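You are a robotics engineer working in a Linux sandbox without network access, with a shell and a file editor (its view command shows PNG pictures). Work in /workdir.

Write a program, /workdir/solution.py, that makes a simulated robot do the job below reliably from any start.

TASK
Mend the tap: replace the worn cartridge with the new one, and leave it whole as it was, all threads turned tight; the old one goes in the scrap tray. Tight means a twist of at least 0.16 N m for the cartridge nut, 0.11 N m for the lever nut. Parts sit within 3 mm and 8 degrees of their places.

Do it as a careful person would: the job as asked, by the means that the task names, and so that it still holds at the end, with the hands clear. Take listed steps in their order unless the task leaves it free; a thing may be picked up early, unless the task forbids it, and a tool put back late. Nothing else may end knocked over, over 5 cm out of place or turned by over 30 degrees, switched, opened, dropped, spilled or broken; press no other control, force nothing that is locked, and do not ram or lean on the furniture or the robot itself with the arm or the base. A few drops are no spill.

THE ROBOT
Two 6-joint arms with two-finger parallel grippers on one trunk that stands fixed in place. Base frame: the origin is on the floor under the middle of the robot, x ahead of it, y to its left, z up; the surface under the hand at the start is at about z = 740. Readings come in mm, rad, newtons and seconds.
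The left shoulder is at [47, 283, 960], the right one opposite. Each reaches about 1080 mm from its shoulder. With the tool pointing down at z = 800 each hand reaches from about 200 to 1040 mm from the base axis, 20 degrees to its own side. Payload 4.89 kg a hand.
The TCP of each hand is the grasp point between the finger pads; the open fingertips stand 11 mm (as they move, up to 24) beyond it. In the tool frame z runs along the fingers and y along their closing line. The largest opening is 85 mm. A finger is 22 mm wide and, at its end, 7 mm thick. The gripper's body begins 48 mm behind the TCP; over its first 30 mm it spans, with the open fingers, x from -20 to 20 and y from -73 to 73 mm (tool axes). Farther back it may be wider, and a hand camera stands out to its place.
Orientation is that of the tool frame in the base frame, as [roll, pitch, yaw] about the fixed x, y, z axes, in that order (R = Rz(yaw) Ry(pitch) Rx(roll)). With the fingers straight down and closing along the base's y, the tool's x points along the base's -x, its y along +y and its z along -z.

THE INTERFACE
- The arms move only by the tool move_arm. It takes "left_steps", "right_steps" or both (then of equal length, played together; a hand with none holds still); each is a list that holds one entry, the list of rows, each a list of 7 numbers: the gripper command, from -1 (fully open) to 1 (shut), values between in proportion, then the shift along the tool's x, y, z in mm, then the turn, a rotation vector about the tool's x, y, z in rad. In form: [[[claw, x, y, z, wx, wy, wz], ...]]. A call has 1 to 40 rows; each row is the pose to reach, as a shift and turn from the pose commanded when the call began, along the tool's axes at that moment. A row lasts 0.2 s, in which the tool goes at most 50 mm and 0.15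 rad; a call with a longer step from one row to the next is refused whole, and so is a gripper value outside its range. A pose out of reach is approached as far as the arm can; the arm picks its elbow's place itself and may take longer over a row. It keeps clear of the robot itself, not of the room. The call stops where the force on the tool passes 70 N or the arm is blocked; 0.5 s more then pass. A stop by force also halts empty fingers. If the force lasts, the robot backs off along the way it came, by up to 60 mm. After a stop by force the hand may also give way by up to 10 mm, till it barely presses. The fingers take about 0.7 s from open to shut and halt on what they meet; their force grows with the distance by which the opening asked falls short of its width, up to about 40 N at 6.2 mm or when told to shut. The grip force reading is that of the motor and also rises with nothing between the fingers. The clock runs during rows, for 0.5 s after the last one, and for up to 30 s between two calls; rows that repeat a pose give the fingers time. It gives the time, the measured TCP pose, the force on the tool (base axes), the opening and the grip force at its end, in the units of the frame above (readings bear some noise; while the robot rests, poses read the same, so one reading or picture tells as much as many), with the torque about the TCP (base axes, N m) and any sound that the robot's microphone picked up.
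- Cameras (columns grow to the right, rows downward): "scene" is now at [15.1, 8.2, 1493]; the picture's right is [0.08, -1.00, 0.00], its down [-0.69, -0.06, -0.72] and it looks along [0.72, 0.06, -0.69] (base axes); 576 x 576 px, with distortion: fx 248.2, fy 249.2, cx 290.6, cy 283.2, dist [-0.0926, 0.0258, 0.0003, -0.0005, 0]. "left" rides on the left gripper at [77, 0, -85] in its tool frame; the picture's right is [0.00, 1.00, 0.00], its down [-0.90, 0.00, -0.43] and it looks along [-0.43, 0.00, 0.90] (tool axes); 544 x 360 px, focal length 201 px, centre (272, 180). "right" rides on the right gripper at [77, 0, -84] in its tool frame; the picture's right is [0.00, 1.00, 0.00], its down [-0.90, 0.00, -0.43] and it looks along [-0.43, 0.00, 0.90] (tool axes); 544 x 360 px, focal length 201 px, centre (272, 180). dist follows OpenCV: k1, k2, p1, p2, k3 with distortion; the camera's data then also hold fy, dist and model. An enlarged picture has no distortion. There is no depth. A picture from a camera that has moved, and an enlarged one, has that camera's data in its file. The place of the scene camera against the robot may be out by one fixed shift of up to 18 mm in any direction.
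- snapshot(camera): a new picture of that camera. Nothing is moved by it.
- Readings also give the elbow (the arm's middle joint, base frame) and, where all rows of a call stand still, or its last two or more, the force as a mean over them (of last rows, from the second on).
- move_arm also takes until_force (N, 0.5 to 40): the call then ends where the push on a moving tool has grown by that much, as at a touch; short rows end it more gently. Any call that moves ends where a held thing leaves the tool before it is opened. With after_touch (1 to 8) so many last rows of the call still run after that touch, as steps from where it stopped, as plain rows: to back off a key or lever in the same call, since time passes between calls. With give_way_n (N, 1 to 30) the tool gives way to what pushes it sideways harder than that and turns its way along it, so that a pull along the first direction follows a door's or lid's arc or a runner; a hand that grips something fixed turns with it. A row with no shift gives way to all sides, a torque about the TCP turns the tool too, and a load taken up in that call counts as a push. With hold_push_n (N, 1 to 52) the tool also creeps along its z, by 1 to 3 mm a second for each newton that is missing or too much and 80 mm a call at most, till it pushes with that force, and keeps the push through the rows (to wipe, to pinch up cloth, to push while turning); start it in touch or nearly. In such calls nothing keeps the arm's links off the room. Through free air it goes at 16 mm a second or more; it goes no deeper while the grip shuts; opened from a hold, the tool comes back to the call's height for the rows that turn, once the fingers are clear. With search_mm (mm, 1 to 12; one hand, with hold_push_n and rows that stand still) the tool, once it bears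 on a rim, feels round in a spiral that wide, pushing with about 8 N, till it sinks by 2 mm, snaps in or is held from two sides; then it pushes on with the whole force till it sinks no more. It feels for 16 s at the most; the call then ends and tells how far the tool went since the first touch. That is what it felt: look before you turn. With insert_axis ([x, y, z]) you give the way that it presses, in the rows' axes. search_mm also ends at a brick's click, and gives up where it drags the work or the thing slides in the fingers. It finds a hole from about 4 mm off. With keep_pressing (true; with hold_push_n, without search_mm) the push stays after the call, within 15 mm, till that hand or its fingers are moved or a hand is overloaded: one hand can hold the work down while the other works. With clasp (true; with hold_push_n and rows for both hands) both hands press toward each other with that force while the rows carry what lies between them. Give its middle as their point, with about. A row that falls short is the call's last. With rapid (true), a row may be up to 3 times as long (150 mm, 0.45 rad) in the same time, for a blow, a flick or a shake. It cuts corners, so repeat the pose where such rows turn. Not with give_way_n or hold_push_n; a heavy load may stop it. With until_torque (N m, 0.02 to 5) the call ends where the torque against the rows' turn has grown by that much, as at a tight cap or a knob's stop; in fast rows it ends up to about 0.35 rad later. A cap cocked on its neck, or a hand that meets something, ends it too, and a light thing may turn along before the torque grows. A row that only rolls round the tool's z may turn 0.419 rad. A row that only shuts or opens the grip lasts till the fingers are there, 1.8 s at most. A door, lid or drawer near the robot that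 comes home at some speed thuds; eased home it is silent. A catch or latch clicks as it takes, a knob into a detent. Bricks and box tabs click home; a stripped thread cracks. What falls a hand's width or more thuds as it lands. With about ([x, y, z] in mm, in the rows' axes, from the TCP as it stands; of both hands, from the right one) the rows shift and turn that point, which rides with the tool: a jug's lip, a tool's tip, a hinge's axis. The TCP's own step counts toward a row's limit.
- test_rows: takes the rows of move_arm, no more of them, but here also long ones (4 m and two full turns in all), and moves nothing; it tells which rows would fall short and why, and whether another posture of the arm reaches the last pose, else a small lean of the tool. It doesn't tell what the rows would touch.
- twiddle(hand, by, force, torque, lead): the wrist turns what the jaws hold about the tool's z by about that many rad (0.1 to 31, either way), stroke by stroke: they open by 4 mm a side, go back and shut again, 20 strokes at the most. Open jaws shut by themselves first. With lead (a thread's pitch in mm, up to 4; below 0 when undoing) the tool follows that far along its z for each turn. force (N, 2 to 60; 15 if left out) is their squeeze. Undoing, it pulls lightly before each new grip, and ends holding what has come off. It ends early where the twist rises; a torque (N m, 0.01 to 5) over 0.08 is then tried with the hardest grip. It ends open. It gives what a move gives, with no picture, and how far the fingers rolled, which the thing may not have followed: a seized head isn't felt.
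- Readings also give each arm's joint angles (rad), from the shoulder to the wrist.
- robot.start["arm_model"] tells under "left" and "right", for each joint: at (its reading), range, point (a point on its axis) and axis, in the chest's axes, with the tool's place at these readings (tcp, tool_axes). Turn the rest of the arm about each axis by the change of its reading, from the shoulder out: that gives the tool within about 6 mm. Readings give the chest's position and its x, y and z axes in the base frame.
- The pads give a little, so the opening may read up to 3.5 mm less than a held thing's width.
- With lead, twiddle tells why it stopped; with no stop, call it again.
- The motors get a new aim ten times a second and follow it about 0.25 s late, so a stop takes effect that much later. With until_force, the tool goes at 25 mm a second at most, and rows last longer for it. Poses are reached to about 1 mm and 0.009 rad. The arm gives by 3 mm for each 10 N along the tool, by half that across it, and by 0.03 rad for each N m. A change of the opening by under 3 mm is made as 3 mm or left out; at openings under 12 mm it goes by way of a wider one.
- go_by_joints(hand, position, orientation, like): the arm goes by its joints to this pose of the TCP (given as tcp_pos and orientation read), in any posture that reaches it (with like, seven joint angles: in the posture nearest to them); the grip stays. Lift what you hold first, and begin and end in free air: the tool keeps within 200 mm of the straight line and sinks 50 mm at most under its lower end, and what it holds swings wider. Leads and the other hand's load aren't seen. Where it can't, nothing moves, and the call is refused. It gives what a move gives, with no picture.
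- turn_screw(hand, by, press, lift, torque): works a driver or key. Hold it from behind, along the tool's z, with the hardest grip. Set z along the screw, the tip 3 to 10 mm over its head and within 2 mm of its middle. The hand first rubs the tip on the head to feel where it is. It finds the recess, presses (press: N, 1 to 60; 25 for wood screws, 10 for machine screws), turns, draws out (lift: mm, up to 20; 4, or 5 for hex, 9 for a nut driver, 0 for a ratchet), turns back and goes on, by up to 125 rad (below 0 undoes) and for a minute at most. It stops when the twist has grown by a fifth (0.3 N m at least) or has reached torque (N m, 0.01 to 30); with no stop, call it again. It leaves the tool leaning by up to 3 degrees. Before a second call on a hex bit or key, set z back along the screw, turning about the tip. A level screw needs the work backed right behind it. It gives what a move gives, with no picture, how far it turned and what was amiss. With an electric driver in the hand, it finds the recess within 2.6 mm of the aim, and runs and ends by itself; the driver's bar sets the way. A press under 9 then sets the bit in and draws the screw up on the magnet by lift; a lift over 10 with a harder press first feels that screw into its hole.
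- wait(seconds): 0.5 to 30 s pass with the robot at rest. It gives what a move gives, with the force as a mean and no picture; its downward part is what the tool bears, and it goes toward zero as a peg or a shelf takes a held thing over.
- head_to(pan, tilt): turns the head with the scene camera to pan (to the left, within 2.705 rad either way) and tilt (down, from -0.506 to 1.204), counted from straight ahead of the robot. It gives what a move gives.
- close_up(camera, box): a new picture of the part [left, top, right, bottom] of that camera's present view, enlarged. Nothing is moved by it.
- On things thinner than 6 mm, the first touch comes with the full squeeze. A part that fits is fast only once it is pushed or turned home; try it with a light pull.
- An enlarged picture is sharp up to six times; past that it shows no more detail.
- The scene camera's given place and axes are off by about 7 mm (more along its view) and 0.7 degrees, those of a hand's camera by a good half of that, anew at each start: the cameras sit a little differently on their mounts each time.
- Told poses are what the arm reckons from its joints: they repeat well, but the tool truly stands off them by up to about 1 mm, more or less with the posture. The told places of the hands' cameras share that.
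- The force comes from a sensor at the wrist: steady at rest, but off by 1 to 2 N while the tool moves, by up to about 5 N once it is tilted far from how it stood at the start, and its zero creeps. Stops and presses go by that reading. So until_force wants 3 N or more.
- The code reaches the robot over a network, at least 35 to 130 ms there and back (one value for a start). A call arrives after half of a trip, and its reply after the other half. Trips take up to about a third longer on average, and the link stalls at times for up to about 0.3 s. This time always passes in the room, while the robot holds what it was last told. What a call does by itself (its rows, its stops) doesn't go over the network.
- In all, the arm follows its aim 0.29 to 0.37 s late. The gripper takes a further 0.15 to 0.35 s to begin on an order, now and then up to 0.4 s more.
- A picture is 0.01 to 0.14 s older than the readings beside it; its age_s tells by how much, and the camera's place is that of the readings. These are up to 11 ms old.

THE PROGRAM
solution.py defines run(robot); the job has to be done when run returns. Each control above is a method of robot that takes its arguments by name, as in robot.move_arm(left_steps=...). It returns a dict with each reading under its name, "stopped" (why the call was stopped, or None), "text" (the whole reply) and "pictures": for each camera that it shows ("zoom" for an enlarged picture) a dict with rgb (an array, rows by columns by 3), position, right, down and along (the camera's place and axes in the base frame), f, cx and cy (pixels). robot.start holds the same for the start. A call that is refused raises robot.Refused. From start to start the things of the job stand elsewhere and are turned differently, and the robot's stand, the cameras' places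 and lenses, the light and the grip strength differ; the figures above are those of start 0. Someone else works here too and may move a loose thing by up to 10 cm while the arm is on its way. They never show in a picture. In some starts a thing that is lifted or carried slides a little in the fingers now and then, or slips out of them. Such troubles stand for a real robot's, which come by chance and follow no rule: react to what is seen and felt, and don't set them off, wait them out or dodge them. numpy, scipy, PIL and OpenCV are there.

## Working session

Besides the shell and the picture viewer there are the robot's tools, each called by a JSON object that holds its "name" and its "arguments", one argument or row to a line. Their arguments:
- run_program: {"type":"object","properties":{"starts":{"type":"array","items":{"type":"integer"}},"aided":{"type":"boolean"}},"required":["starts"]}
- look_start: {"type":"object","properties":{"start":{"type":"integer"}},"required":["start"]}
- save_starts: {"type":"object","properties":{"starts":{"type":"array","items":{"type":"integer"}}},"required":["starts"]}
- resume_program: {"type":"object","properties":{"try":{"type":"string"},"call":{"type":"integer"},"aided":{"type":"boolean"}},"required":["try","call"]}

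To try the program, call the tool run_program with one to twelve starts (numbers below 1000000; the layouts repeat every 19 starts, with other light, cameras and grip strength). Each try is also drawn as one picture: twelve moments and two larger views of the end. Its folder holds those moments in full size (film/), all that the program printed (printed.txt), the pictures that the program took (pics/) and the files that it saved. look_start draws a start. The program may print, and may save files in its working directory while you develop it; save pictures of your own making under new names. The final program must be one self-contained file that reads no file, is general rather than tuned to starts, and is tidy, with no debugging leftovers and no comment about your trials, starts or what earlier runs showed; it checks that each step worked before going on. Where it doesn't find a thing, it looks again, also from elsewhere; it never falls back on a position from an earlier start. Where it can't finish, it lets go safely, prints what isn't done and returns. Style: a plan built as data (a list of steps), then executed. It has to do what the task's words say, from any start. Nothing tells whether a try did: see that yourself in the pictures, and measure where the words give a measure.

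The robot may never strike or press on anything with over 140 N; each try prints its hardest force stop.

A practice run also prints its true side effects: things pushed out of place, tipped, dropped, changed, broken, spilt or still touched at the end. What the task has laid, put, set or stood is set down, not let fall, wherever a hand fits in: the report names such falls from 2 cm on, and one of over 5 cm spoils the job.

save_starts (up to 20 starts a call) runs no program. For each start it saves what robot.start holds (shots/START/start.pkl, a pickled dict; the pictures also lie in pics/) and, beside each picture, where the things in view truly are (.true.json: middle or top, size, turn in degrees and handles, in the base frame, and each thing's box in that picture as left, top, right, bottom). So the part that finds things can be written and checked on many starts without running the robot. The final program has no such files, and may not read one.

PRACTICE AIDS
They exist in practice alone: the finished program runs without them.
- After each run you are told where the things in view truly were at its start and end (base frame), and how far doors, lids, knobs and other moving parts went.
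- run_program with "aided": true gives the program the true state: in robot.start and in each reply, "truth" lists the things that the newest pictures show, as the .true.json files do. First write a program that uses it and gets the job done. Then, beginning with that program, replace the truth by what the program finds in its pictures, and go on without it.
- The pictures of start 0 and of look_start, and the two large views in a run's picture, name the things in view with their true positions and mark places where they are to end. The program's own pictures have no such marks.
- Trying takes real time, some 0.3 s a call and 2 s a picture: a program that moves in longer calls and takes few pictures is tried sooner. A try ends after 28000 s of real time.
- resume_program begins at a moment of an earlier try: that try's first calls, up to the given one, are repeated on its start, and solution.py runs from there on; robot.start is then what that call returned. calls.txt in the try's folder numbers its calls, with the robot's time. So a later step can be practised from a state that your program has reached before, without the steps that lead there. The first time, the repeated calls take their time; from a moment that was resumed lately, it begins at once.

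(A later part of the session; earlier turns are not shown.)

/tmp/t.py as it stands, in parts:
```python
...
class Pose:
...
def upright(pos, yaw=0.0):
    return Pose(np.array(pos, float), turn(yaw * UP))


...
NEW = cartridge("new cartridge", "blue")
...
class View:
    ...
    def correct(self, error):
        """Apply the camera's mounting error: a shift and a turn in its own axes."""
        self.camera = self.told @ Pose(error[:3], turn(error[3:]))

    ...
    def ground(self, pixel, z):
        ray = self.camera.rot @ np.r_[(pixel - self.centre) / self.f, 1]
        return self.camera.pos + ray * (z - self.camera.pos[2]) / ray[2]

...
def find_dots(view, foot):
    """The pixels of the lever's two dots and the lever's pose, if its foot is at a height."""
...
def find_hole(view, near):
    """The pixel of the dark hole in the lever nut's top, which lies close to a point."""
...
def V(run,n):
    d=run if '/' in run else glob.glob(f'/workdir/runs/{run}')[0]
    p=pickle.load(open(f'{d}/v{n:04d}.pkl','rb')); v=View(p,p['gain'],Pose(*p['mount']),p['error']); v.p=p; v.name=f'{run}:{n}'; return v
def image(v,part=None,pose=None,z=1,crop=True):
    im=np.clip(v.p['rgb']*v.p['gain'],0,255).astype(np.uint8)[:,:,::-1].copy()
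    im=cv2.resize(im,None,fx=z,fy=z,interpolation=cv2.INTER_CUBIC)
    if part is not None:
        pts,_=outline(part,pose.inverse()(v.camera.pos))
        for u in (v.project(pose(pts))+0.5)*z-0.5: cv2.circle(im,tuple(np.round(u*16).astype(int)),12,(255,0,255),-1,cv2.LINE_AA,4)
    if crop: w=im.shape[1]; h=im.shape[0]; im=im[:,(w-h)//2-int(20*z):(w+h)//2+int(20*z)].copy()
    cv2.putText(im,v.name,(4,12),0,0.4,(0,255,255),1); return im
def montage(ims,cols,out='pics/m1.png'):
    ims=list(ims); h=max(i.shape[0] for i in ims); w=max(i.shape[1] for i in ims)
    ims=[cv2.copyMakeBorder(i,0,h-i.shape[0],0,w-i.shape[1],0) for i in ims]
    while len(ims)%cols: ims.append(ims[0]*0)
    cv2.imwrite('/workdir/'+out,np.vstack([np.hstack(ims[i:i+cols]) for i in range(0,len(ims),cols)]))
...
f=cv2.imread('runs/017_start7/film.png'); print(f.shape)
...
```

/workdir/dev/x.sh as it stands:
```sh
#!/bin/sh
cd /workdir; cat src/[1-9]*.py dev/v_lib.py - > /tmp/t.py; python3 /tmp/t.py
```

View /workdir/pics/m1.png

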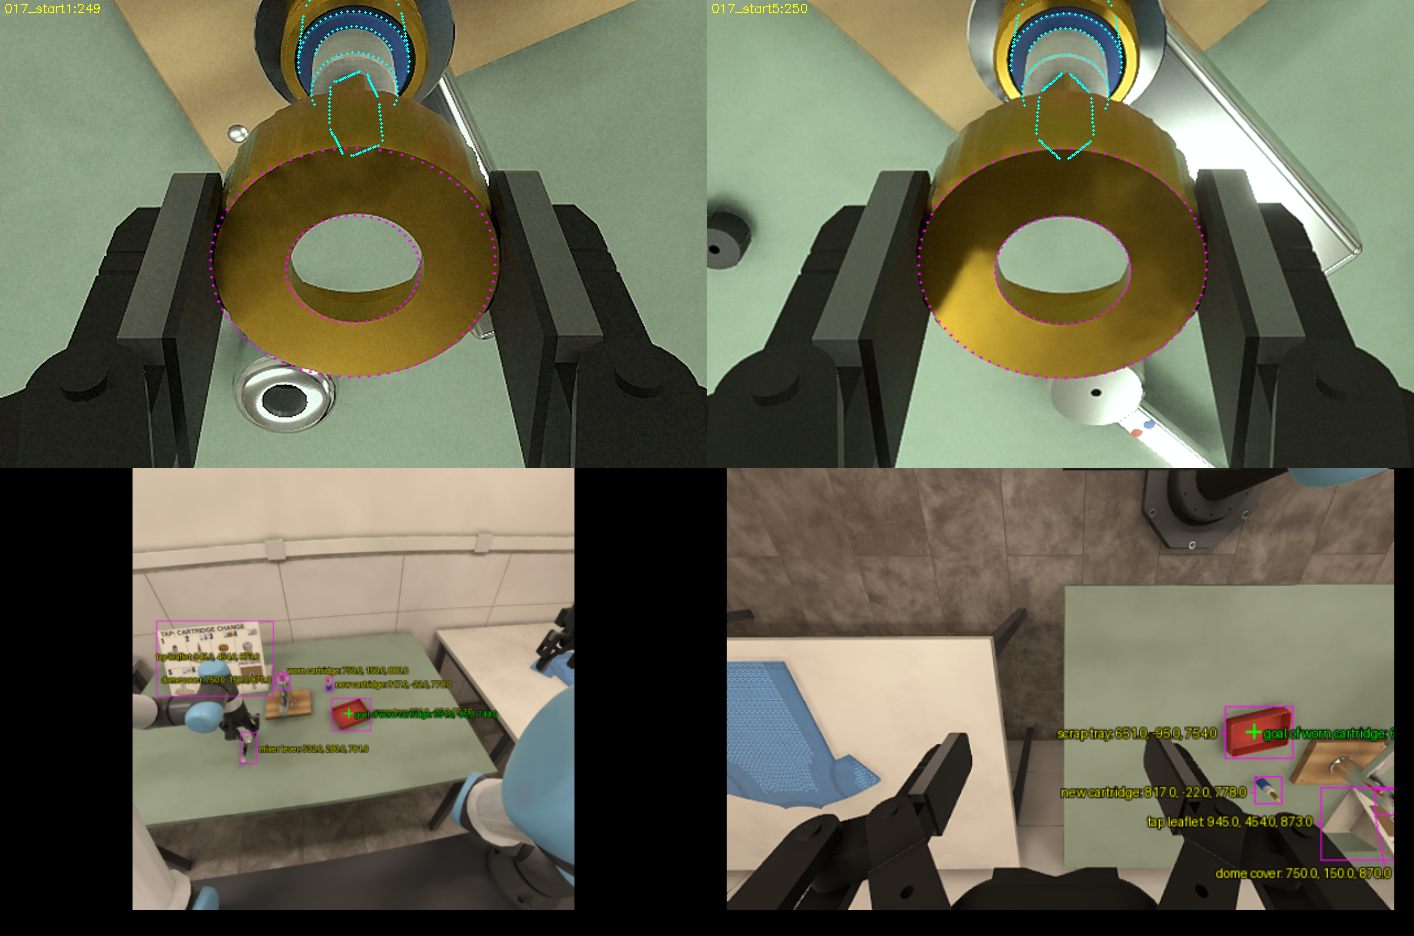

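```bash
cd /workdir; for s in 1 5; do grep calibrate runs/017_start$s/log.txt | tail -1 | cut -c40-160; sed -n '/> unscrew  cartridge nut/,/> lift/p' runs/017_start$s/log.txt | grep '\] *\. ' | sed 's/.*->//; s/  */ /g' | sed -n '5,14p' | cut -c1-90; done; sed -n '/> fit  cartridge nut/,$p' runs/017_start5/log.txt | grep 'until_force.: 4' | sed 's/.*-> //; s/ F.*//' | head -18 | tr '\n' ' '; dev/x.sh <<'EOF'
for r in ('017_start1','017_start5','017_start4'):
    ns=sorted(int(f[-8:-4]) for f in glob.glob(f'runs/{r}/v*.pkl'))
    err=V(r,ns[25]).p['error']; print(r,err[:3],np.degrees(err[3:]))
    for n in ns[:13]:
        v=V(r,n)
        if v.p['point'] is None or n<8: continue
        v.correct(err); d=find_dots(v,887); h=find_hole(v,d[2]([0,0,37]))
        t=[t for t in v.p['truth'] if t['name']=='lever nut'][0]
        print(n,round(np.degrees(v.tool.yaw)),round(v.tool.pos[2]),v.ground(h,924)[:2]-t['centre'][:2],d[2].pos[:2]-t['centre'][:2],end=' | ')
    print()
EOF
```

```text
V17] 924.10 = [[-3.02  0.42 -0.15 -0.    0.01 -0.01],P([801.22 250.7  887.1 ] y1.4 t0.0)] 
 [802.0, 251.3, 958.6] F [0.0, 0.5, -0.3] T 0.01 w 55.4 q -2.747 
 [801.4, 251.0, 907.6] F [0.1, 0.0, 0.5] T 0.02 w 55.4 q -2.752 
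 [801.3, 250.9, 885.5] F [0.1, 0.0, 0.4] T 0.02 w 55.4 q -2.752 
 [801.3, 250.4, 886.0] F [1.5, -2.7, 0.3] T 0.01 w 41.0 q -2.752 
 [800.5, 249.7, 887.0] F [-3.0, -3.0, 2.2] T -0.03 w 40.7 q 2.754 
 [800.5, 249.7, 887.0] F [-1.6, -3.2, -3.4] T -0.02 w 40.7 q 2.754 
 [800.5, 249.7, 887.0] F [-2.8, -3.2, 0.5] T -0.03 w 40.7 q 2.754 
 [800.5, 249.6, 887.0] F [-0.1, 0.3, 0.2] T 0.0 w 54.0 q 2.758 
 [800.9, 251.5, 886.5] F [0.2, 0.0, 0.2] T 0.0 w 54.0 q -2.761 
 [801.4, 250.4, 886.9] F [1.2, -2.8, -0.5] T 0.02 w 42.1 q -2.759 
V17] 923.60 = [[ 2.87  0.58  5.47  0.   -0.    0.02],P([701.18  49.97 886.6 ] y-0.9 t0.0)] 
 [701.3, 49.5, 957.4] F [0.2, 0.1, -0.4] T -0.02 w 55.7 q -2.749 
 [701.2, 49.5, 906.7] F [-0.1, -0.3, 0.4] T 0.01 w 55.7 q -2.749 
 [701.7, 49.5, 884.9] F [0.1, 0.1, -0.2] T 0.0 w 55.7 q -2.749 
 [701.8, 50.0, 885.2] F [-0.4, 0.0, -0.1] T 0.0 w 42.0 q -2.749 
 [701.0, 48.5, 886.5] F [0.9, -2.8, -0.3] T -0.03 w 42.0 q 2.751 
 [701.0, 48.5, 886.5] F [0.8, -3.6, -4.5] T -0.02 w 42.0 q 2.751 
 [701.0, 48.5, 886.5] F [-1.2, -2.6, 1.1] T -0.04 w 42.0 q 2.752 
 [701.4, 49.7, 885.4] F [-0.3, -0.2, -0.2] T -0.01 w 54.0 q 2.752 
 [701.5, 49.6, 885.9] F [0.1, 0.1, -0.3] T 0.01 w 54.0 q -2.754 
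 [701.4, 50.0, 886.3] F [0.0, -0.4, 0.0] T 0.0 w 40.9 q -2.754 
[701.3, 50.0, 898.6] [702.6, 49.7, 898.7] [700.9, 50.2, 898.3] [700.6, 49.8, 898.3] [701.6, 48.8, 898.3] [702.1, 50.9, 898.5] [700.7, 49.0, 898.6] [701.1, 49.8, 898.4] [702.0, 49.1, 898.3] [703.2, 49.9, 898.2] [699.7, 49.6, 897.9] [701.5, 51.4, 898.4] [701.6, 48.1, 898.3] [702.4, 51.0, 898.4] [700.8, 48.2, 898.2] [700.0, 51.3, 898.3] [702.3, 48.6, 898.2] [541.0, -180.2, 763.5] 017_start1 [-3.02  0.42 -0.15] [-0.1   0.37 -0.76]
9 15 1079 [1.3  0.67] [1.2  0.65] | 12 106 1039 [1.21 0.83] [1.26 0.96] | 15 135 964 [1.08 0.64] [1.15 0.47] | 17 43 965 [1.28 0.73] [1.2  0.85] | 19 -48 965 [1.15 0.62] [1.19 0.58] | 21 -140 965 [1.07 0.64] [1.13 0.76] | 23 -77 1040 [1.37 0.75] [1.37 0.66] | 
017_start5 [2.87 0.58 5.47] [ 0.08 -0.01  1.18]
9 -2 1080 [ 1.16 -0.06] [ 1.13 -0.17] | 12 89 1041 [ 1.25 -0.17] [ 1.38 -0.2 ] | 15 118 965 [ 1.15 -0.26] [ 1.32 -0.46] | 17 26 965 [ 0.79 -0.17] [ 0.98 -0.18] | 19 -66 965 [1.01 0.13] [1.23 0.05] | 21 -157 965 [1.09 0.04] [1.38 0.12] | 23 -94 1040 [1.32 0.17] [1.47 0.14] | 
017_start4 [ 0.08  0.85 -1.86] [-0.24 -0.67  0.14]
9 11 1080 [-1.05 -0.16] [-1.2  -0.16] | 12 103 1040 [-1.38  0.33] [-1.48  0.44] | 15 132 966 [-1.35  0.57] [-1.6   0.71] | 17 40 965 [-0.92  0.1 ] [-1.09 -0.03] | 19 -52 965 [-0.88 -0.15] [-1.07 -0.23] | 21 -143 965 [-1.35 -0.21] [-1.54  0.  ] | 23 -81 1040 [-1.04 -0.23] [-1.14 -0.29] | 
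```

```bash
cd /workdir; dev/x.sh <<'EOF'
ims=[]
for r,ns,t in (('017_start5',(245,250),[701.2,50,841.6]),('017_start1',(244,249),[801.2,250.7,842.1])):
  for n in ns:
    v=V(r,n); T={t['name']:t for t in v.p['truth']}
    e=v.tool@Pose(*v.p['held'])
    print(r,n,'tool',v.tool.pos,round(np.degrees(v.tool.yaw)),'held',v.p['held'][0],'believed',e([0,0,8]),'true',T['cartridge nut']['centre'],T['cartridge nut']['size'],T['cartridge nut']['yaw'],T.get('new cartridge',{}).get('centre'))
  im=image(v,NEW,upright(t),3.5,crop=False)[:520,600:1300]; ims.append(im)
montage(ims,2)
EOF
```

```text
017_start5 245 tool [581.   320.6  763.54] 0 held [-0.49  0.   24.49] believed [581.38 320.57 747.05] true [580.0, 321.0, 748.0] [42.0, 42.0, 16.0] 93.0 [700.0, 50.0, 880.0]
017_start5 250 tool [702.62  48.37 953.04] 138 held [-0.49  0.   24.49] believed [702.37  48.58 936.55] true [702.0, 48.0, 938.0] [42.0, 42.0, 16.0] -130.0 [700.0, 50.0, 880.0]
017_start1 244 tool [531.   251.64 764.25] 0 held [-0.31  0.   24.79] believed [531.17 251.69 747.47] true [529.0, 251.0, 748.0] [42.0, 42.0, 16.0] 94.0 [801.0, 250.0, 880.0]
017_start1 249 tool [803.39 250.98 954.93] 155 held [-0.31  0.   24.79] believed [803.24 251.04 938.15] true [803.0, 250.0, 939.0] [42.0, 42.0, 16.0] -112.0 [801.0, 250.0, 880.0]
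```

View /workdir/pics/m1.png

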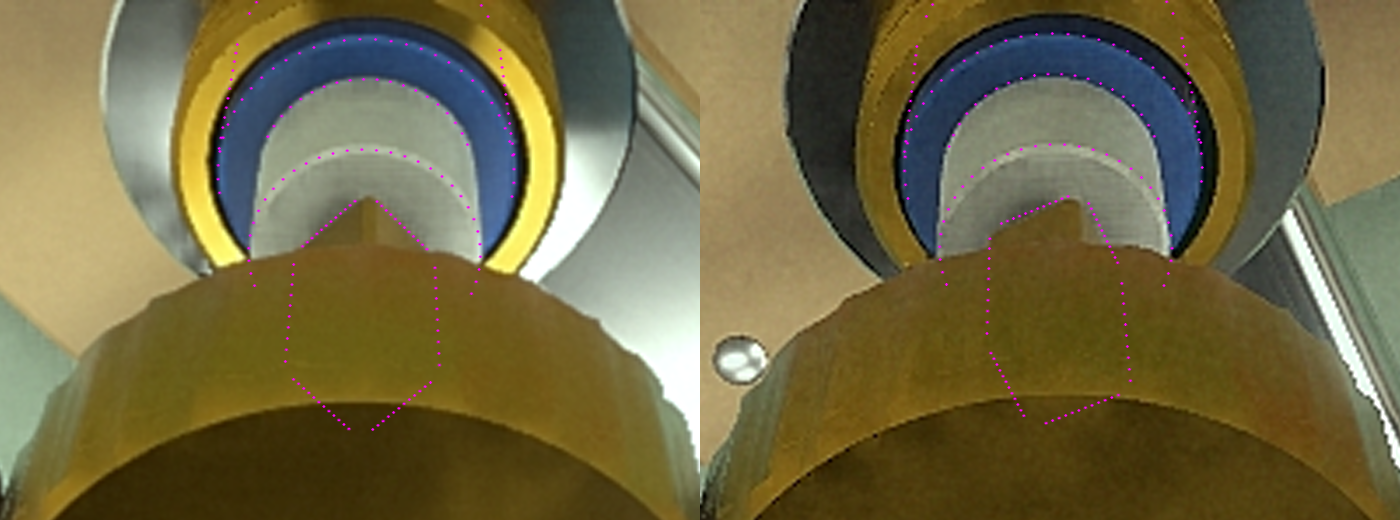

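```bash
cd /workdir; wc -l src/*.py; cat src/1_head.py src/2_parts.py
```

```text
   78 src/1_head.py
   79 src/2_parts.py
  287 src/3_vision.py
  148 src/4_hand.py
   71 src/5_bench.py
  466 src/6_job.py
 1129 total
"""Change the cartridge of a mixer tap.

One hand does the work.  It finds the tap, calibrates its own camera on it, strips
it, swaps the cartridge and builds it up again.  Lengths are in mm, angles in rad.
"""
from dataclasses import dataclass

import cv2
import numpy as np
from scipy.optimize import least_squares
from scipy.spatial.transform import Rotation

UP = np.array([0.0, 0.0, 1.0])
FINGERS_DOWN = np.diag([-1.0, 1.0, -1.0])


class Trouble(Exception):
    """A step did not work out; it may be tried again."""


# ---------------------------------------------------------------- geometry

def turn(vector):
    return Rotation.from_rotvec(vector).as_matrix()


def turn_vector(matrix):
    return Rotation.from_matrix(matrix).as_rotvec()


def wrap(angle, period=2 * np.pi):
    return (angle + period / 2) % period - period / 2


def heading(angle):
    return np.array([np.cos(angle), np.sin(angle), 0.0])


def ring(radius, z, count=16, centre=(0, 0)):
    a = np.arange(count) * 2 * np.pi / count
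    return np.c_[centre[0] + radius * np.cos(a), centre[1] + radius * np.sin(a), np.full(count, z)]


def segment(start, end, count=8):
    return np.linspace(start, end, count).astype(float)


@dataclass
class Pose:
    pos: np.ndarray
    rot: np.ndarray

    def __call__(self, points):
        return np.asarray(points) @ self.rot.T + self.pos

    def __matmul__(self, other):
        return Pose(self(other.pos), self.rot @ other.rot)

    def inverse(self):
        return Pose(-self.pos @ self.rot, self.rot.T)

    @property
    def yaw(self):
        return np.arctan2(-self.rot[0, 1], self.rot[1, 1])

    def raised(self, rise):
        return Pose(self.pos + rise * UP, self.rot)


def upright(pos, yaw=0.0):
    return Pose(np.array(pos, float), turn(yaw * UP))


def stance(pos, yaw=0.0, pitch=0.0):
    """A pose of the tool, fingers down.  At yaw 0 its camera is on the robot's side; pitch lowers that side."""
    return Pose(np.array(pos, float), turn(yaw * UP) @ turn([0, -pitch, 0]) @ FINGERS_DOWN)


# ---------------------------------------------------------------- the parts

@dataclass(eq=False)
class Part:
    """A part in its own frame: origin in the middle of its foot, z along its axis."""
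    name: str
    radius: float
    height: float
    seat: float             # height of its foot over the table when it is fitted
    width: float            # across the place where it is gripped
    tips: float             # height of the fingertips over its foot when it is gripped
    patches: list           # (colour, points): what it looks like from above
    rims: list              # (radius, z, least, most cosine towards the eye): round edges
    walls: list = ()        # (radius, from z, to z): cylinders seen in outline
    edges: list = ()        # polylines that turn with the part
    period: float = 0.0     # turn after which it looks the same; 0 if it is round
    entry: float = 0.0      # how far above its seat a light push leaves it
    push: float = 0.0       # force with which it is pressed home
    lead: float = 0.0       # pitch of its thread
    twist: float = 0.0      # torque to which it is tightened

    @property
    def middle(self):
        return np.array([-30 if self is LEVER else 0, 0, self.height / 2])

    @property
    def span(self):
        """Half the size of a picture that shows it whole."""
        return 80 if self is LEVER else max(self.radius, self.height / 2) + 14

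    @property
    def columns(self):
        """Upright cylinders that enclose it: (middles of their tops, radius)."""
        return [([self.height * UP], self.radius)] + ([(HANDLE, 11)] if self is LEVER else [])


DOTS = np.array([[-34.0, 4.0, 21.2], [-34.0, -4.0, 21.2]])     # the lever's red and blue dot
HANDLE = segment([-30, 0, 21], [-88, 0, 21], 5)
STEM = [[4, 4], [-4, 4], [-4, -4], [4, -4]]


def cartridge(name, body):
    return Part(
        name, 12.5, 76, 102, 8, 47,
        patches=[(body, ring(11, 30)), ("brass", segment([0, 0, 50], [0, 0, 70])), ("other", ring(7, 44)),
                 ("ground", ring(30, 0))],
        rims=[(12.4, 29.7, -0.2, 1), (9, 44.2, -0.4, 1), (9, 30, 0.3, 1), (12.5, 6.5, 0.4, 1)],
        walls=[(12.5, 5, 29)], period=np.pi / 2, entry=26, push=40)


LEVER_NUT = Part(
    "lever nut", 12, 15, 169, 23.7, 2,
    patches=[("dark", np.r_[ring(4, 15, 8), ring(9, 15)]), ("table", np.r_[ring(22, 0), ring(27, 0)])],
    rims=[(11.3, 15, -1, -0.1), (2.4, 15, -1, 1), (11.5, 3, 0.4, 1)], walls=[(11.7, 4, 14)],
    entry=3.5, lead=0.8, twist=0.2)
LEVER = Part(
    "lever", 23.5, 22, 147, 46.7, 4, patches=[],
    rims=[(21.4, 22, -1, 1), (2.5, 22, -1, 1)],
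    edges=[ring(3, z, 24, (x, y)) for x, y, z in DOTS]
    + [segment([-28, y, 20.5], [-90, y, 20.5], 24) for y in (-8.6, 8.6)],
    period=2 * np.pi, push=10)
DOME = Part(
    "dome cover", 24.5, 28, 116, 48.9, 7,
    patches=[("dark", ring(5, 28)), ("other", np.r_[ring(13, 28), ring(17, 28)]), ("light", ring(14, 28)),
             ("ground", ring(36, 0))],
    rims=[(10.1, 28, -1, 1)], entry=3, push=47)
CARTRIDGE_NUT = Part(
    "cartridge nut", 21, 16, 121, 41.3, 2,
    patches=[("brass", np.r_[ring(12, 16), ring(18, 16)]), ("plain", ring(5, 16)), ("ground", ring(32, 0))],
    rims=[(20.2, 16, -1, 1), (9.5, 16, -1, 1)], entry=5, lead=1.5, twist=0.36)
WORN = cartridge("worn cartridge", "other")
NEW = cartridge("new cartridge", "blue")

BOARD_SIZE, BOARD_HEIGHT = (140, 180), 16
TRAY_SIZE, TRAY_FLOOR, TRAY_HEIGHT = (94, 124), 4, 28
DOME_SHOULDER = 24      # the opening at which the fingertips stand on the dome, round its hole
BODY_HEIGHT, SPOUT_HEIGHT, SPOUT_LENGTH = 131, 95, 135
```

```bash
cd /workdir; cat src/3_vision.py
```

```text
# ---------------------------------------------------------------- vision

TABLE_RGB = np.array([140.0, 160.0, 130.0])     # pictures are balanced so that the table has this colour


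def ramp(value, low, high):
    return np.clip((value - low) / (high - low), 0, 1)


class View:
    """A colour-balanced picture from the hand's camera."""

    def __init__(self, picture, gain, mount, error):
        axes = np.array([picture["right"], picture["down"], picture["along"]], float).T
        self.told = Pose(np.array(picture["position"], float), Rotation.from_matrix(axes).as_matrix())
        self.tool = self.told @ mount.inverse()
        self.f = picture["f"]
        self.centre = np.array([picture["cx"], picture["cy"]]) - 0.5
        self.rgb = cv2.GaussianBlur((picture["rgb"] * gain).astype(np.float32), (0, 0), 0.7)
        self.maps = None
        self.correct(error)

    def correct(self, error):
        """Apply the camera's mounting error: a shift and a turn in its own axes."""
        self.camera = self.told @ Pose(error[:3], turn(error[3:]))

    def project(self, points):
        d = (np.asarray(points, float) - self.camera.pos) @ self.camera.rot
        return d[..., :2] / np.maximum(d[..., 2:], 1.0) * self.f + self.centre

    def ground(self, pixel, z):
        ray = self.camera.rot @ np.r_[(pixel - self.centre) / self.f, 1]
        return self.camera.pos + ray * (z - self.camera.pos[2]) / ray[2]

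    def scale(self, point):
        """Pixels per mm at a point."""
        return self.f / ((point - self.camera.pos) @ self.camera.rot[:, 2])

    def colour(self, name):
        """How well each pixel fits a named colour, from 0 to 1."""
        if self.maps is None:
            r, g, b = self.rgb.transpose(2, 0, 1)
            total = r + g + b + 10
            level, green, warm, rosy = total / TABLE_RGB.sum(), (g - (r + b) / 2) / total, (r - b) / total, (r - g) / total
            table = ramp(green, 0.025, 0.042) * ramp(abs(warm - 0.023), 0.075, 0.05) * ramp(level, 0.25, 0.35)
            red, blue = ramp(rosy, 0.15, 0.25), ramp(-warm, 0.12, 0.24)
            brass = ramp(warm, 0.23, 0.3) * (1 - red)
            wood = ramp(warm, 0.1, 0.14) * ramp(warm, 0.3, 0.25) * ramp(rosy, 0.13, 0.1) * ramp(rosy, 0, 0.02)
            self.maps = dict(
                table=table, other=1 - table, red=red, blue=blue, brass=brass, wood=wood, plain=1 - brass,
                ground=np.maximum(table, np.maximum(wood, red)), light=ramp(level, 0.4, 0.6),
                dark=ramp(level, 0.65, 0.5) * (1 - np.maximum(red, blue)) * (1 - brass))
        return self.maps[name]

    def sample(self, image, pixels):
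        """Values at an array of pixels with two leading axes; 0 outside the picture."""
        return cv2.remap(image, np.ascontiguousarray(pixels, np.float32), None, cv2.INTER_LINEAR)

    def plan(self, name, grid, offset=(0, 0, 0)):
        """A colour as seen at the points of a level grid."""
        return self.sample(self.colour(name), self.project(grid + offset))


def level_grid(centre, half, step):
    ticks = step * np.arange(-(half // step), half // step + 1)
    x, y = np.meshgrid(ticks, ticks)
    return np.dstack([x, y, np.zeros_like(x)]) + centre


def disc(radius):
    return cv2.getStructuringElement(cv2.MORPH_ELLIPSE, (2 * int(radius) + 1,) * 2)


def peaks(score, grid, least, apart):
    """Indices of the three highest separate peaks of a score on a grid."""
    score, found = score.copy(), []
    while score.max() > least and len(found) < 3:
        found.append(np.unravel_index(score.argmax(), score.shape))
        score[np.linalg.norm(grid - grid[found[-1]], axis=2) < apart] = 0
    return found


def find_oblongs(view, colour, grid, size):
    """Poses of the oblongs of a colour and size on a level grid, the best match first."""
    seen = view.plan(colour, grid)
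    patch = level_grid(np.zeros(3), size[1], grid[0, 1, 0] - grid[0, 0, 0])
    yaws, scores = np.radians(np.arange(-90, 90, 6)), []
    for yaw in yaws:
        beyond = (np.abs(patch @ turn(yaw * UP))[..., :2] - np.array(size) / 2).max(2)
        inside, around = beyond < 0, (beyond >= 0) & (beyond < 20)
        scores.append(cv2.filter2D(seen, -1, inside / inside.sum() - around / around.sum()))
    scores = np.array(scores)
    return [upright(grid[v, u], yaws[scores[:, v, u].argmax()]) for v, u in peaks(scores.max(0), grid, 0.4, size[1])]


def round_spots(mask, area):
    """Middles of the compact blobs of about an area."""
    _, _, stats, middles = cv2.connectedComponentsWithStats(mask.astype(np.uint8))
    return [middle for (_, _, w, h, n), middle in zip(stats[1:], middles[1:])
            if 0.3 * area < n < 2.2 * area and n > 0.55 * w * h]


def find_dots(view, foot):
    """The pixels of the lever's two dots and the lever's pose, if its foot is at a height."""
    z = foot + DOTS[0, 2]
    area = np.pi * (3 * view.f / (view.camera.pos[2] - z)) ** 2
    r, g, b = view.rgb.transpose(2, 0, 1)
    best, least = None, 2.0
    for red in round_spots(r - np.maximum(g, b) > 58, area):
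        for blue in round_spots(b - np.maximum(g, r) > 32, area):
            left, right = view.ground(red, z), view.ground(blue, z)
            miss = abs(np.linalg.norm(left - right) - np.linalg.norm(DOTS[0] - DOTS[1]))
            if miss < least:
                yaw = np.arctan2(right[0] - left[0], left[1] - right[1])
                pos = (left + right) / 2 - turn(yaw * UP) @ DOTS.mean(0)
                best, least = (red, blue, upright(pos, yaw)), miss
    return best


def find_hole(view, near):
    """The pixel of the dark hole in the lever nut's top, which lies close to a point."""
    scale = view.scale(near)
    half = int(6 * scale)
    u, v = view.project(near).astype(int) - half
    grey = view.rgb[max(v, 0):v + 2 * half, max(u, 0):u + 2 * half].mean(2)
    if grey.shape != (2 * half, 2 * half):
        return None
    spots = round_spots(grey < (np.median(grey) + np.percentile(grey, 3)) / 2, np.pi * (2.4 * scale) ** 2)
    return min(spots, key=lambda spot: np.linalg.norm(spot - half)) + [u, v] if spots else None


def calibrate(views, top):
    """The camera's mounting error and the lever's pose, from views all round the whole tap.

    top is the height of the lever nut's top, as felt with the fingers."""
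    foot = top - LEVER_NUT.height - LEVER.height
    marks = np.r_[DOTS, [[0, 0, top - foot]]]
    sightings, guesses = [], []
    for view in views:
        dots = find_dots(view, foot)
        hole = find_hole(view, dots[2](marks[2])) if dots else None
        if hole is not None:
            sightings.append((view, np.array([dots[0], dots[1], hole])))
            guesses.append(dots[2])
    if len(sightings) < len(views) - 2:
        raise Trouble("the marks on the lever were not seen from enough sides")

    def misses(x):
        lever = upright([x[6], x[7], foot], x[8])
        rows = [x[3:6] * 5]
        for view, pixels in sightings:
            view.correct(x[:6])
            rows.append((view.project(lever(marks)) - pixels).ravel() / view.scale(lever.pos))
        return np.concatenate(rows)

    start = np.r_[np.zeros(6), guesses[0].pos[:2], guesses[0].yaw]
    fit = least_squares(misses, start, loss="soft_l1", f_scale=0.2, x_scale=[1, 1, 1, .01, .01, .01, 1, 1, .03])
    if np.median(np.abs(fit.fun)) > 0.25:
        raise Trouble("the views of the tap do not agree")
    return fit.x[:6], upright([fit.x[6], fit.x[7], foot], fit.x[8])


def spot(part, view, centre, half):
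    """Rough poses of a part that stands within a square, the best match first."""
    if part is LEVER:
        dots = find_dots(view, centre[2])
        return [dots[2]] if dots else []
    step = max(1.0, half / 110)
    grid = level_grid(centre, half, step)
    score = 1.0
    for colour, points in part.patches:
        score = score * np.mean([view.plan(colour, grid, point) for point in points], axis=0)
    return [upright(grid[peak]) for peak in peaks(score ** (1 / len(part.patches)), grid, 0.5, 30)]


def outline(part, eye):
    """Points on the edges that a part shows to an eye (in its own frame), and their directions."""
    toward, distance = np.arctan2(eye[1], eye[0]), np.hypot(eye[0], eye[1])
    points, tangents = [], []

    def add(line):
        points.append(line)
        tangents.append(np.gradient(line, axis=0))

    for radius, z, least, most in part.rims:
        circle = ring(radius, z, int(24 + 3 * radius))
        facing = circle @ heading(toward) / radius
        seen = circle[(facing >= least - 1e-6) & (facing <= most + 1e-6)]
        points.append(seen)
        tangents.append(np.cross(UP, seen))
    for radius, low, high in part.walls:
        if distance > 1.5 * radius:
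            for side in (-1, 1):
                rim = radius * heading(toward + side * np.arccos(radius / distance))
                add(segment(rim + low * UP, rim + high * UP, 12))
    for line in part.edges:
        add(line)
    if part.period == np.pi / 2:
        corners = np.c_[STEM, np.zeros(4)]
        front = [(a + b) @ (eye - a) > 0 for a, b in zip(corners, np.roll(corners, -1, 0))]
        for k in range(4):
            a, b = corners[k], corners[(k + 1) % 4]
            add(segment(0.85 * a + 0.15 * b, 0.15 * a + 0.85 * b, 12) + (44.5 if front[k] else 62) * UP)
            if front[k] != front[k - 1]:
                add(segment(0.96 * a + 46 * UP, 0.96 * a + 61 * UP, 10))
    points, tangents = np.concatenate(points), np.concatenate(tangents)
    return points, tangents / np.linalg.norm(tangents, axis=1, keepdims=True)


def edge_profiles(part, view, pose, reach):
    """Edge strength across a part's outline, up to a number of mm to either side."""
    points, tangents = outline(part, pose.inverse()(view.camera.pos))
    pixels = view.project(pose(points))
    along = view.project(pose(points + 0.1 * tangents)) - pixels
    normals = along[:, ::-1] * [1, -1] / np.linalg.norm(along, axis=1, keepdims=True)
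    scale = view.scale(pose.pos)
    gap = max(2, int(round(0.5 * scale)))
    count = int(np.ceil(2 * reach * scale))
    ticks = 0.5 * np.arange(-count - gap, count + gap + 1)
    probes = pixels[:, None] + ticks[:, None] * normals[:, None]
    values = np.sqrt(view.sample(view.rgb, probes) + 10)
    strength = np.linalg.norm(values[:, 2 * gap:] - values[:, :-2 * gap], axis=2)
    inside = ((probes > 0) & (probes < np.array(view.rgb.shape[1::-1]) - 1)).all(axis=(1, 2))
    return points, pixels, normals, ticks[gap:-gap] / scale, strength * inside[:, None]


def edge_score(part, view, pose):
    """How much of a part's outline lies on edges, from 0 to 1."""
    return np.tanh(edge_profiles(part, view, pose, 0.15)[4].mean(1) / 1.5).mean()


def fit_outline(part, view, pose_at, slack, reaches=(2.5, 1.6, 1.0, 0.6, 0.4)):
    """Move a part's outline on to the edges in a view.

    pose_at turns a vector of offsets into a pose; slack tells how large each is likely to be.
    Returns the offsets and the share of the outline that found an edge."""
    x = np.zeros(len(slack))
    for reach in reaches:
        points, pixels, normals, ticks, strength = edge_profiles(part, view, pose_at(x), reach)
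        crests = np.zeros_like(strength)
        crests[:, 1:-1] = strength[:, 1:-1] * (strength[:, 1:-1] >= np.maximum(strength[:, :-2], strength[:, 2:]))
        best = (np.sqrt(crests) * np.exp(-(ticks / reach) ** 2)).argmax(1)
        weights = ramp(crests[np.arange(len(best)), best], 0.3, 1.0)

        def misses(offsets):
            pose = pose_at(offsets)
            across = ((view.project(pose(points)) - pixels) * normals).sum(1) / view.scale(pose.pos)
            return np.r_[weights * (across - ticks[best]), 0.1 * offsets / slack]

        fit = least_squares(misses, x, loss="cauchy", f_scale=reach / 3, x_scale=slack)
        x = fit.x
    return x, np.mean((weights > 0.5) & (np.abs(fit.fun[:len(weights)]) < 0.3))


def fit_standing(part, view, guess):
    """The exact pose of a part that stands near a guess, and how well its outline fits."""
    def pose_at(x):
        return upright(guess.pos + [x[0], x[1], 0], guess.yaw + (x[2] if part.period else 0))

    slack = np.array([3, 3, 0.05])
    x, share = fit_outline(part, view, pose_at, slack)
    if part.period == np.pi / 2:
        guess = max((upright(pose_at(x).pos, yaw) for yaw in np.radians(np.arange(-45, 45, 1.5))),
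                    key=lambda pose: edge_score(part, view, pose))
        x, share = fit_outline(part, view, pose_at, slack, (0.8, 0.5, 0.4))
    return pose_at(x), share


def fit_held(part, view, held):
    """Where a part sits between the pads now (in the tool's frame), and how well its outline fits."""
    pivot = held((part.tips + 8) * UP)

    def slid(x):
        tilt = turn([0, x[2], 0])
        return Pose(pivot - tilt @ pivot + [x[0], x[3], x[1]], tilt) @ held

    x, share = fit_outline(part, view, lambda x: view.tool @ slid(x), np.array([0.7, 0.7, 0.015, 0.3]))
    return slid(x), share


def apparent_shift(part, view, first, second):
    """How far apart a part's outlines lie in a view at two poses, in mm."""
    points = outline(part, first.inverse()(view.camera.pos))[0]
    gaps = np.linalg.norm(view.project(first(points)) - view.project(second(points)), axis=1)
    return np.percentile(gaps, 90) / view.scale(first(part.middle))
```

```bash
cd /workdir; cat src/4_hand.py src/5_bench.py
```

```text
# ---------------------------------------------------------------- the hand

FULL_OPENING = 85.0
WRIST_SWING = 2.75      # how far the last joint is turned either way


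def fingertip(width):
    """How far the fingertips stand beyond the TCP at an opening."""
    return np.interp(width, [0, 8, 16, 24, 40, 48, 60, 85], [23.8, 24.2, 24.1, 23.9, 22.5, 21.2, 18.8, 10.7])


class Hand:
    """One arm with its gripper and camera, driven by poses in the base frame."""

    def __init__(self, robot, side):
        self.robot, self.side = robot, side
        self.read(robot.start)
        self.aim = self.pose                    # what the arm was last told; rows count from it
        self.opening = FULL_OPENING
        model = robot.start["arm_model"][side]
        joints, axes = np.array(model["point"]), np.array(model["axis"])
        self.base = joints[0] + robot.start["chest position"]
        self.wrist_sense = np.sign(axes[6, 2])
        self.offset = (joints[5] - joints[0]) @ axes[1]
        self.arm_length = sum(np.linalg.norm(np.cross(joints[b] - joints[a], axes[1])) for a, b in ((1, 3), (3, 4)))
        self.wrist_length = abs((joints[6] - joints[5]) @ axes[5])
        self.tool_length = abs(joints[5, 2] - model["tcp"][2])
        self.gain, self.error = np.ones(3), np.zeros(6)
        self.lens = View(robot.start["pictures"][side], self.gain, upright([0, 0, 0]), self.error)
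        self.mount = self.pose.inverse() @ self.lens.told

    def read(self, reply):
        def value(name):
            return reply[f"{self.side}_{name}"]

        self.pose = Pose(np.array(value("tcp_pos"), float), Rotation.from_euler("xyz", value("orientation")).as_matrix())
        self.force = np.array(value("force"), float)
        self.twist = value("torque")[2]
        self.width = value("grip_width")
        self.wrist = value("joint angles")[6]
        self.text = reply["text"]

    # -- the arm's shape

    def bearing(self, pos):
        """The direction in which the arm stretches to a place."""
        way = pos[:2] - self.base[:2]
        return np.arctan2(way[1], way[0]) - np.arcsin(self.offset / max(np.linalg.norm(way), 200))

    def angles(self, tool):
        """The yaw, as the wrist can take it, and the pitch of a pose."""
        bearing = self.bearing(tool.pos)
        yaw = bearing + wrap(tool.yaw - bearing)
        return yaw, np.arctan2(tool.rot[:, 2] @ heading(yaw), -tool.rot[2, 2])

    def wrist_joints(self, tool):
        """The middles of the wrist's joints, from the tool to the forearm."""
        outer = tool([0, 0, -self.tool_length])
        side = heading(self.bearing(outer) + np.pi / 2)
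        link = np.cross(tool.rot[:, 2], side)
        inner = outer - self.wrist_length * link / np.linalg.norm(link)
        return np.array([outer, inner, inner - self.offset * side])

    def spare_reach(self, tool):
        """By how much the arm could stretch further at a pose; negative if it cannot take it."""
        if abs(wrap(tool.yaw - self.bearing(tool.pos))) > WRIST_SWING + 0.05:
            return -1.0
        return self.arm_length - np.linalg.norm(self.wrist_joints(tool)[2] - self.base)

    def balls(self, tool, opening):
        """Rows of x, y, z and radius: balls that enclose the hand and wrist."""
        y, z = opening / 2, fingertip(opening)
        balls = [(x, s * (y + 4), z - 5, 5) for x in (-6, 6) for s in (-1, 1)]
        balls += [(0, s * b, c, r) for s in (-1, 1) for b, c, r in ((y + 8, z - 26, 14), (y + 14, -30, 20), (52, -62, 23))]
        balls = np.array(balls + [(0, 0, -95, 44), (0, 0, -160, 44), (48, 0, -100, 25), (80, 0, -96, 27)], float)
        return np.r_[np.c_[tool(balls[:, :3]), balls[:, 3]], np.c_[self.wrist_joints(tool), [55, 55, 55]]]

    def line(self, start, end, step=30.0):
        """The poses on a straight way, at most a row apart."""
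        a, b = (np.r_[tool.pos, self.angles(tool)] for tool in (start, end))
        count = int(np.ceil(max(np.linalg.norm((b - a)[:3]) / step, np.abs(b - a)[3:].sum() / 0.125, 1)))
        return [stance(point[:3], *point[3:]) for point in np.linspace(a, b, count + 1)[1:]]

    # -- moving

    def play(self, rows, **options):
        """Run rows (shift and turn from the aim); tells whether the call was stopped."""
        steps = [[[1 - 2 * self.opening / FULL_OPENING, *map(float, row)] for row in rows]]
        reply = self.robot.move_arm(**{f"{self.side}_steps": steps}, **options)
        self.read(reply)
        self.aim = self.pose if reply["stopped"] else self.aim @ Pose(np.array(rows[-1][:3]), turn(rows[-1][3:]))
        return bool(reply["stopped"])

    def move(self, tool, step=30.0):
        """Go straight to a pose through free air."""
        path = self.line(self.aim, tool, step)
        for first in range(0, len(path), 22):
            moves = [self.aim.inverse() @ pose for pose in path[first:first + 22]]
            if self.play([np.r_[move.pos, turn_vector(move.rot)] for move in moves + moves[-1:]]):
                raise Trouble("the hand was stopped on its way")
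        lag = self.aim.inverse() @ self.pose
        self.aim = self.aim @ Pose(0.5 * lag.pos, turn(0.5 * turn_vector(lag.rot)))

    def shift(self, rise, step=2.0, **options):
        """Go straight up or down from the aim, also in touch; tells whether the hand was stopped."""
        count = int(np.clip(np.ceil(abs(rise) / step), 1, 39))
        rows = [np.r_[UP @ self.aim.rot * rise * (k + 1) / count, 0, 0, 0] for k in range(count)]
        return self.play(rows + rows[-1:], **options)

    def feel(self, z, force=4.0, step=2.0):
        """Go down to a height, unless the hand touches something first; tells whether it did."""
        while self.aim.pos[2] - z > 0.05:
            if self.shift(-min(self.aim.pos[2] - z, 38 * step), step, until_force=force):
                return True
        return False

    def spin(self, angle, lead=0.0, step=0.38, **options):
        """Roll the wrist, anticlockwise from above, following a thread; tells whether it was stopped."""
        count = max(int(np.ceil(abs(angle) / step)), 1)
        row = np.array([0, 0, -lead / (2 * np.pi), 0, 0, -1]) * angle / count
        for first in range(0, count, 39):
            rows = [row * (k + 1) for k in range(min(39, count - first))]
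            if self.play(rows + rows[-1:], **options):
                return True
        return False

    def room_to_spin(self, sense):
        return WRIST_SWING - sense * self.wrist_sense * self.wrist

    def open_to(self, opening):
        self.opening = min(opening, FULL_OPENING)
        self.play([np.zeros(6)] * 2)

    def look(self, point=None, half=None):
        """A picture; given a point, an enlarged one that shows some mm round it."""
        if point is None:
            picture = self.robot.snapshot(camera=self.side)["pictures"][self.side]
        else:
            self.lens.told = self.pose @ self.mount
            self.lens.correct(self.error)
            size = np.array(self.lens.rgb.shape[1::-1])
            box = size / 2 * np.clip(2 * half * self.lens.scale(point) / size[1], 1 / 6, 0.9)
            middle = np.clip(self.lens.project(point), box, size - box)
            corners = [int(round(x)) for x in np.r_[middle - box, middle + box]]
            picture = self.robot.close_up(camera=self.side, box=corners)["pictures"]["zoom"]
        return View(picture, self.gain, self.mount, self.error)


# ---------------------------------------------------------------- the bench

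class Bench:
    """What is known of the table and the things on it."""
    CELL, TALL = 10.0, 290.0        # whatever is large and unknown counts as this tall

    def __init__(self):
        self.level = 740.0
        self.tap = self.tray = None
        self.fitted = [WORN, CARTRIDGE_NUT, DOME, LEVER, LEVER_NUT]
        self.loose = {}
        self.grid = level_grid([700, 0, self.level], 800, self.CELL)
        self.bare = np.zeros(self.grid.shape[:2], bool)
        self.room = np.full(self.bare.shape, 1000.0)        # each cell's distance from the tall things

    def seat(self, part):
        return self.tap.raised(part.seat)

    @property
    def top(self):
        """The height of the tap, as far as it is built up."""
        return self.level + max([BODY_HEIGHT] + [part.seat + part.height for part in self.fitted])

    def note(self, view):
        """Take in where a view shows bare table; large things other than tap and tray count as tall."""
        self.grid[..., 2] = self.level
        table = cv2.morphologyEx((view.plan("table", self.grid) > 0.5).astype(np.uint8), cv2.MORPH_OPEN, disc(1))
        labels = cv2.connectedComponents(table)[1]
        self.bare |= labels == 1 + np.bincount(labels.ravel(), minlength=2)[1:].argmax()
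        hull = cv2.convexHull(cv2.findNonZero(self.bare.astype(np.uint8)))
        unknown = ~self.bare & (cv2.fillConvexPoly(np.zeros(self.bare.shape, np.uint8), hull, 1) > 0)
        for pose, size in ((self.tap, BOARD_SIZE), (self.tray, TRAY_SIZE)):
            if pose is not None:
                unknown &= (np.abs(pose.inverse()(self.grid))[..., :2] > np.array(size) / 2 + 20).any(2)
        tall = cv2.morphologyEx(unknown.astype(np.uint8), cv2.MORPH_OPEN, disc(4))
        self.room = cv2.distanceTransform(1 - tall, cv2.DIST_L2, 5) * self.CELL

    def columns(self, but=None):
        """Rows of x, y, top and radius: upright cylinders that enclose the known things."""
        shapes = [(pose(points), radius) for part, pose in self.loose.items() if part is not but
                  for points, radius in part.columns]
        if self.tap is not None:
            board = level_grid(BOARD_HEIGHT * UP, 80, 10).reshape(-1, 3)
            shapes += [(self.tap(board[np.abs(board[:, 0]) < BOARD_SIZE[0] / 2]), 12), (self.tap([BODY_HEIGHT * UP]), 26),
                       (self.tap(segment([0, 0, SPOUT_HEIGHT], [-SPOUT_LENGTH, 0, SPOUT_HEIGHT])), 17)]
            shapes += [(self.seat(part)(points), radius) for part in self.fitted for points, radius in part.columns]
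        if self.tray is not None:
            corners = np.c_[np.sign(STEM) * TRAY_SIZE / 2, np.full(4, TRAY_HEIGHT)]
            shapes += [(self.tray(segment(a, b, 14)), 6) for a, b in zip(corners, np.roll(corners, 1, 0))]
        return np.concatenate([np.zeros((0, 4))] + [np.c_[points, np.full(len(points), r)] for points, r in shapes])

    def clearance(self, balls, columns):
        """The least gap between some balls (rows of x, y, z and radius) and the things on the table."""
        beside = np.linalg.norm(balls[:, None, :2] - columns[:, :2], axis=2) - columns[:, 3]
        known = np.hypot(np.maximum(beside, 0), np.maximum(balls[:, None, 2] - columns[:, 2], 0)).min(1, initial=1000)
        u, v = np.clip(np.round((balls - self.grid[0, 0, [0, 1, 2, 2]])[:, :2] / self.CELL), 0, len(self.room) - 1).astype(int).T
        unknown = np.hypot(self.room[v, u], np.maximum(balls[:, 2] - self.level - self.TALL, 0))
        return (np.minimum(known, unknown) - balls[:, 3]).min()

    def free_places(self, part):
        """Places on the bare table with room round them, the handiest first."""
        bare = cv2.distanceTransform(self.bare.astype(np.uint8), cv2.DIST_L2, 5) * self.CELL
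        places = self.grid[(bare > 70) & (self.room > 130)]
        columns = self.columns(but=part)
        own = np.concatenate([points for points, _ in part.columns])[:, :2] @ self.tap.rot[:2, :2].T
        gaps = np.min([np.linalg.norm(places[:, None, :2] + point - columns[:, :2], axis=2) - columns[:, 3]
                       for point in own], axis=(0, 2))
        cost = np.linalg.norm(places - self.tap.pos, axis=1) + 5 * np.maximum(115 - gaps, 0)
        return places[np.argsort(cost)]
```

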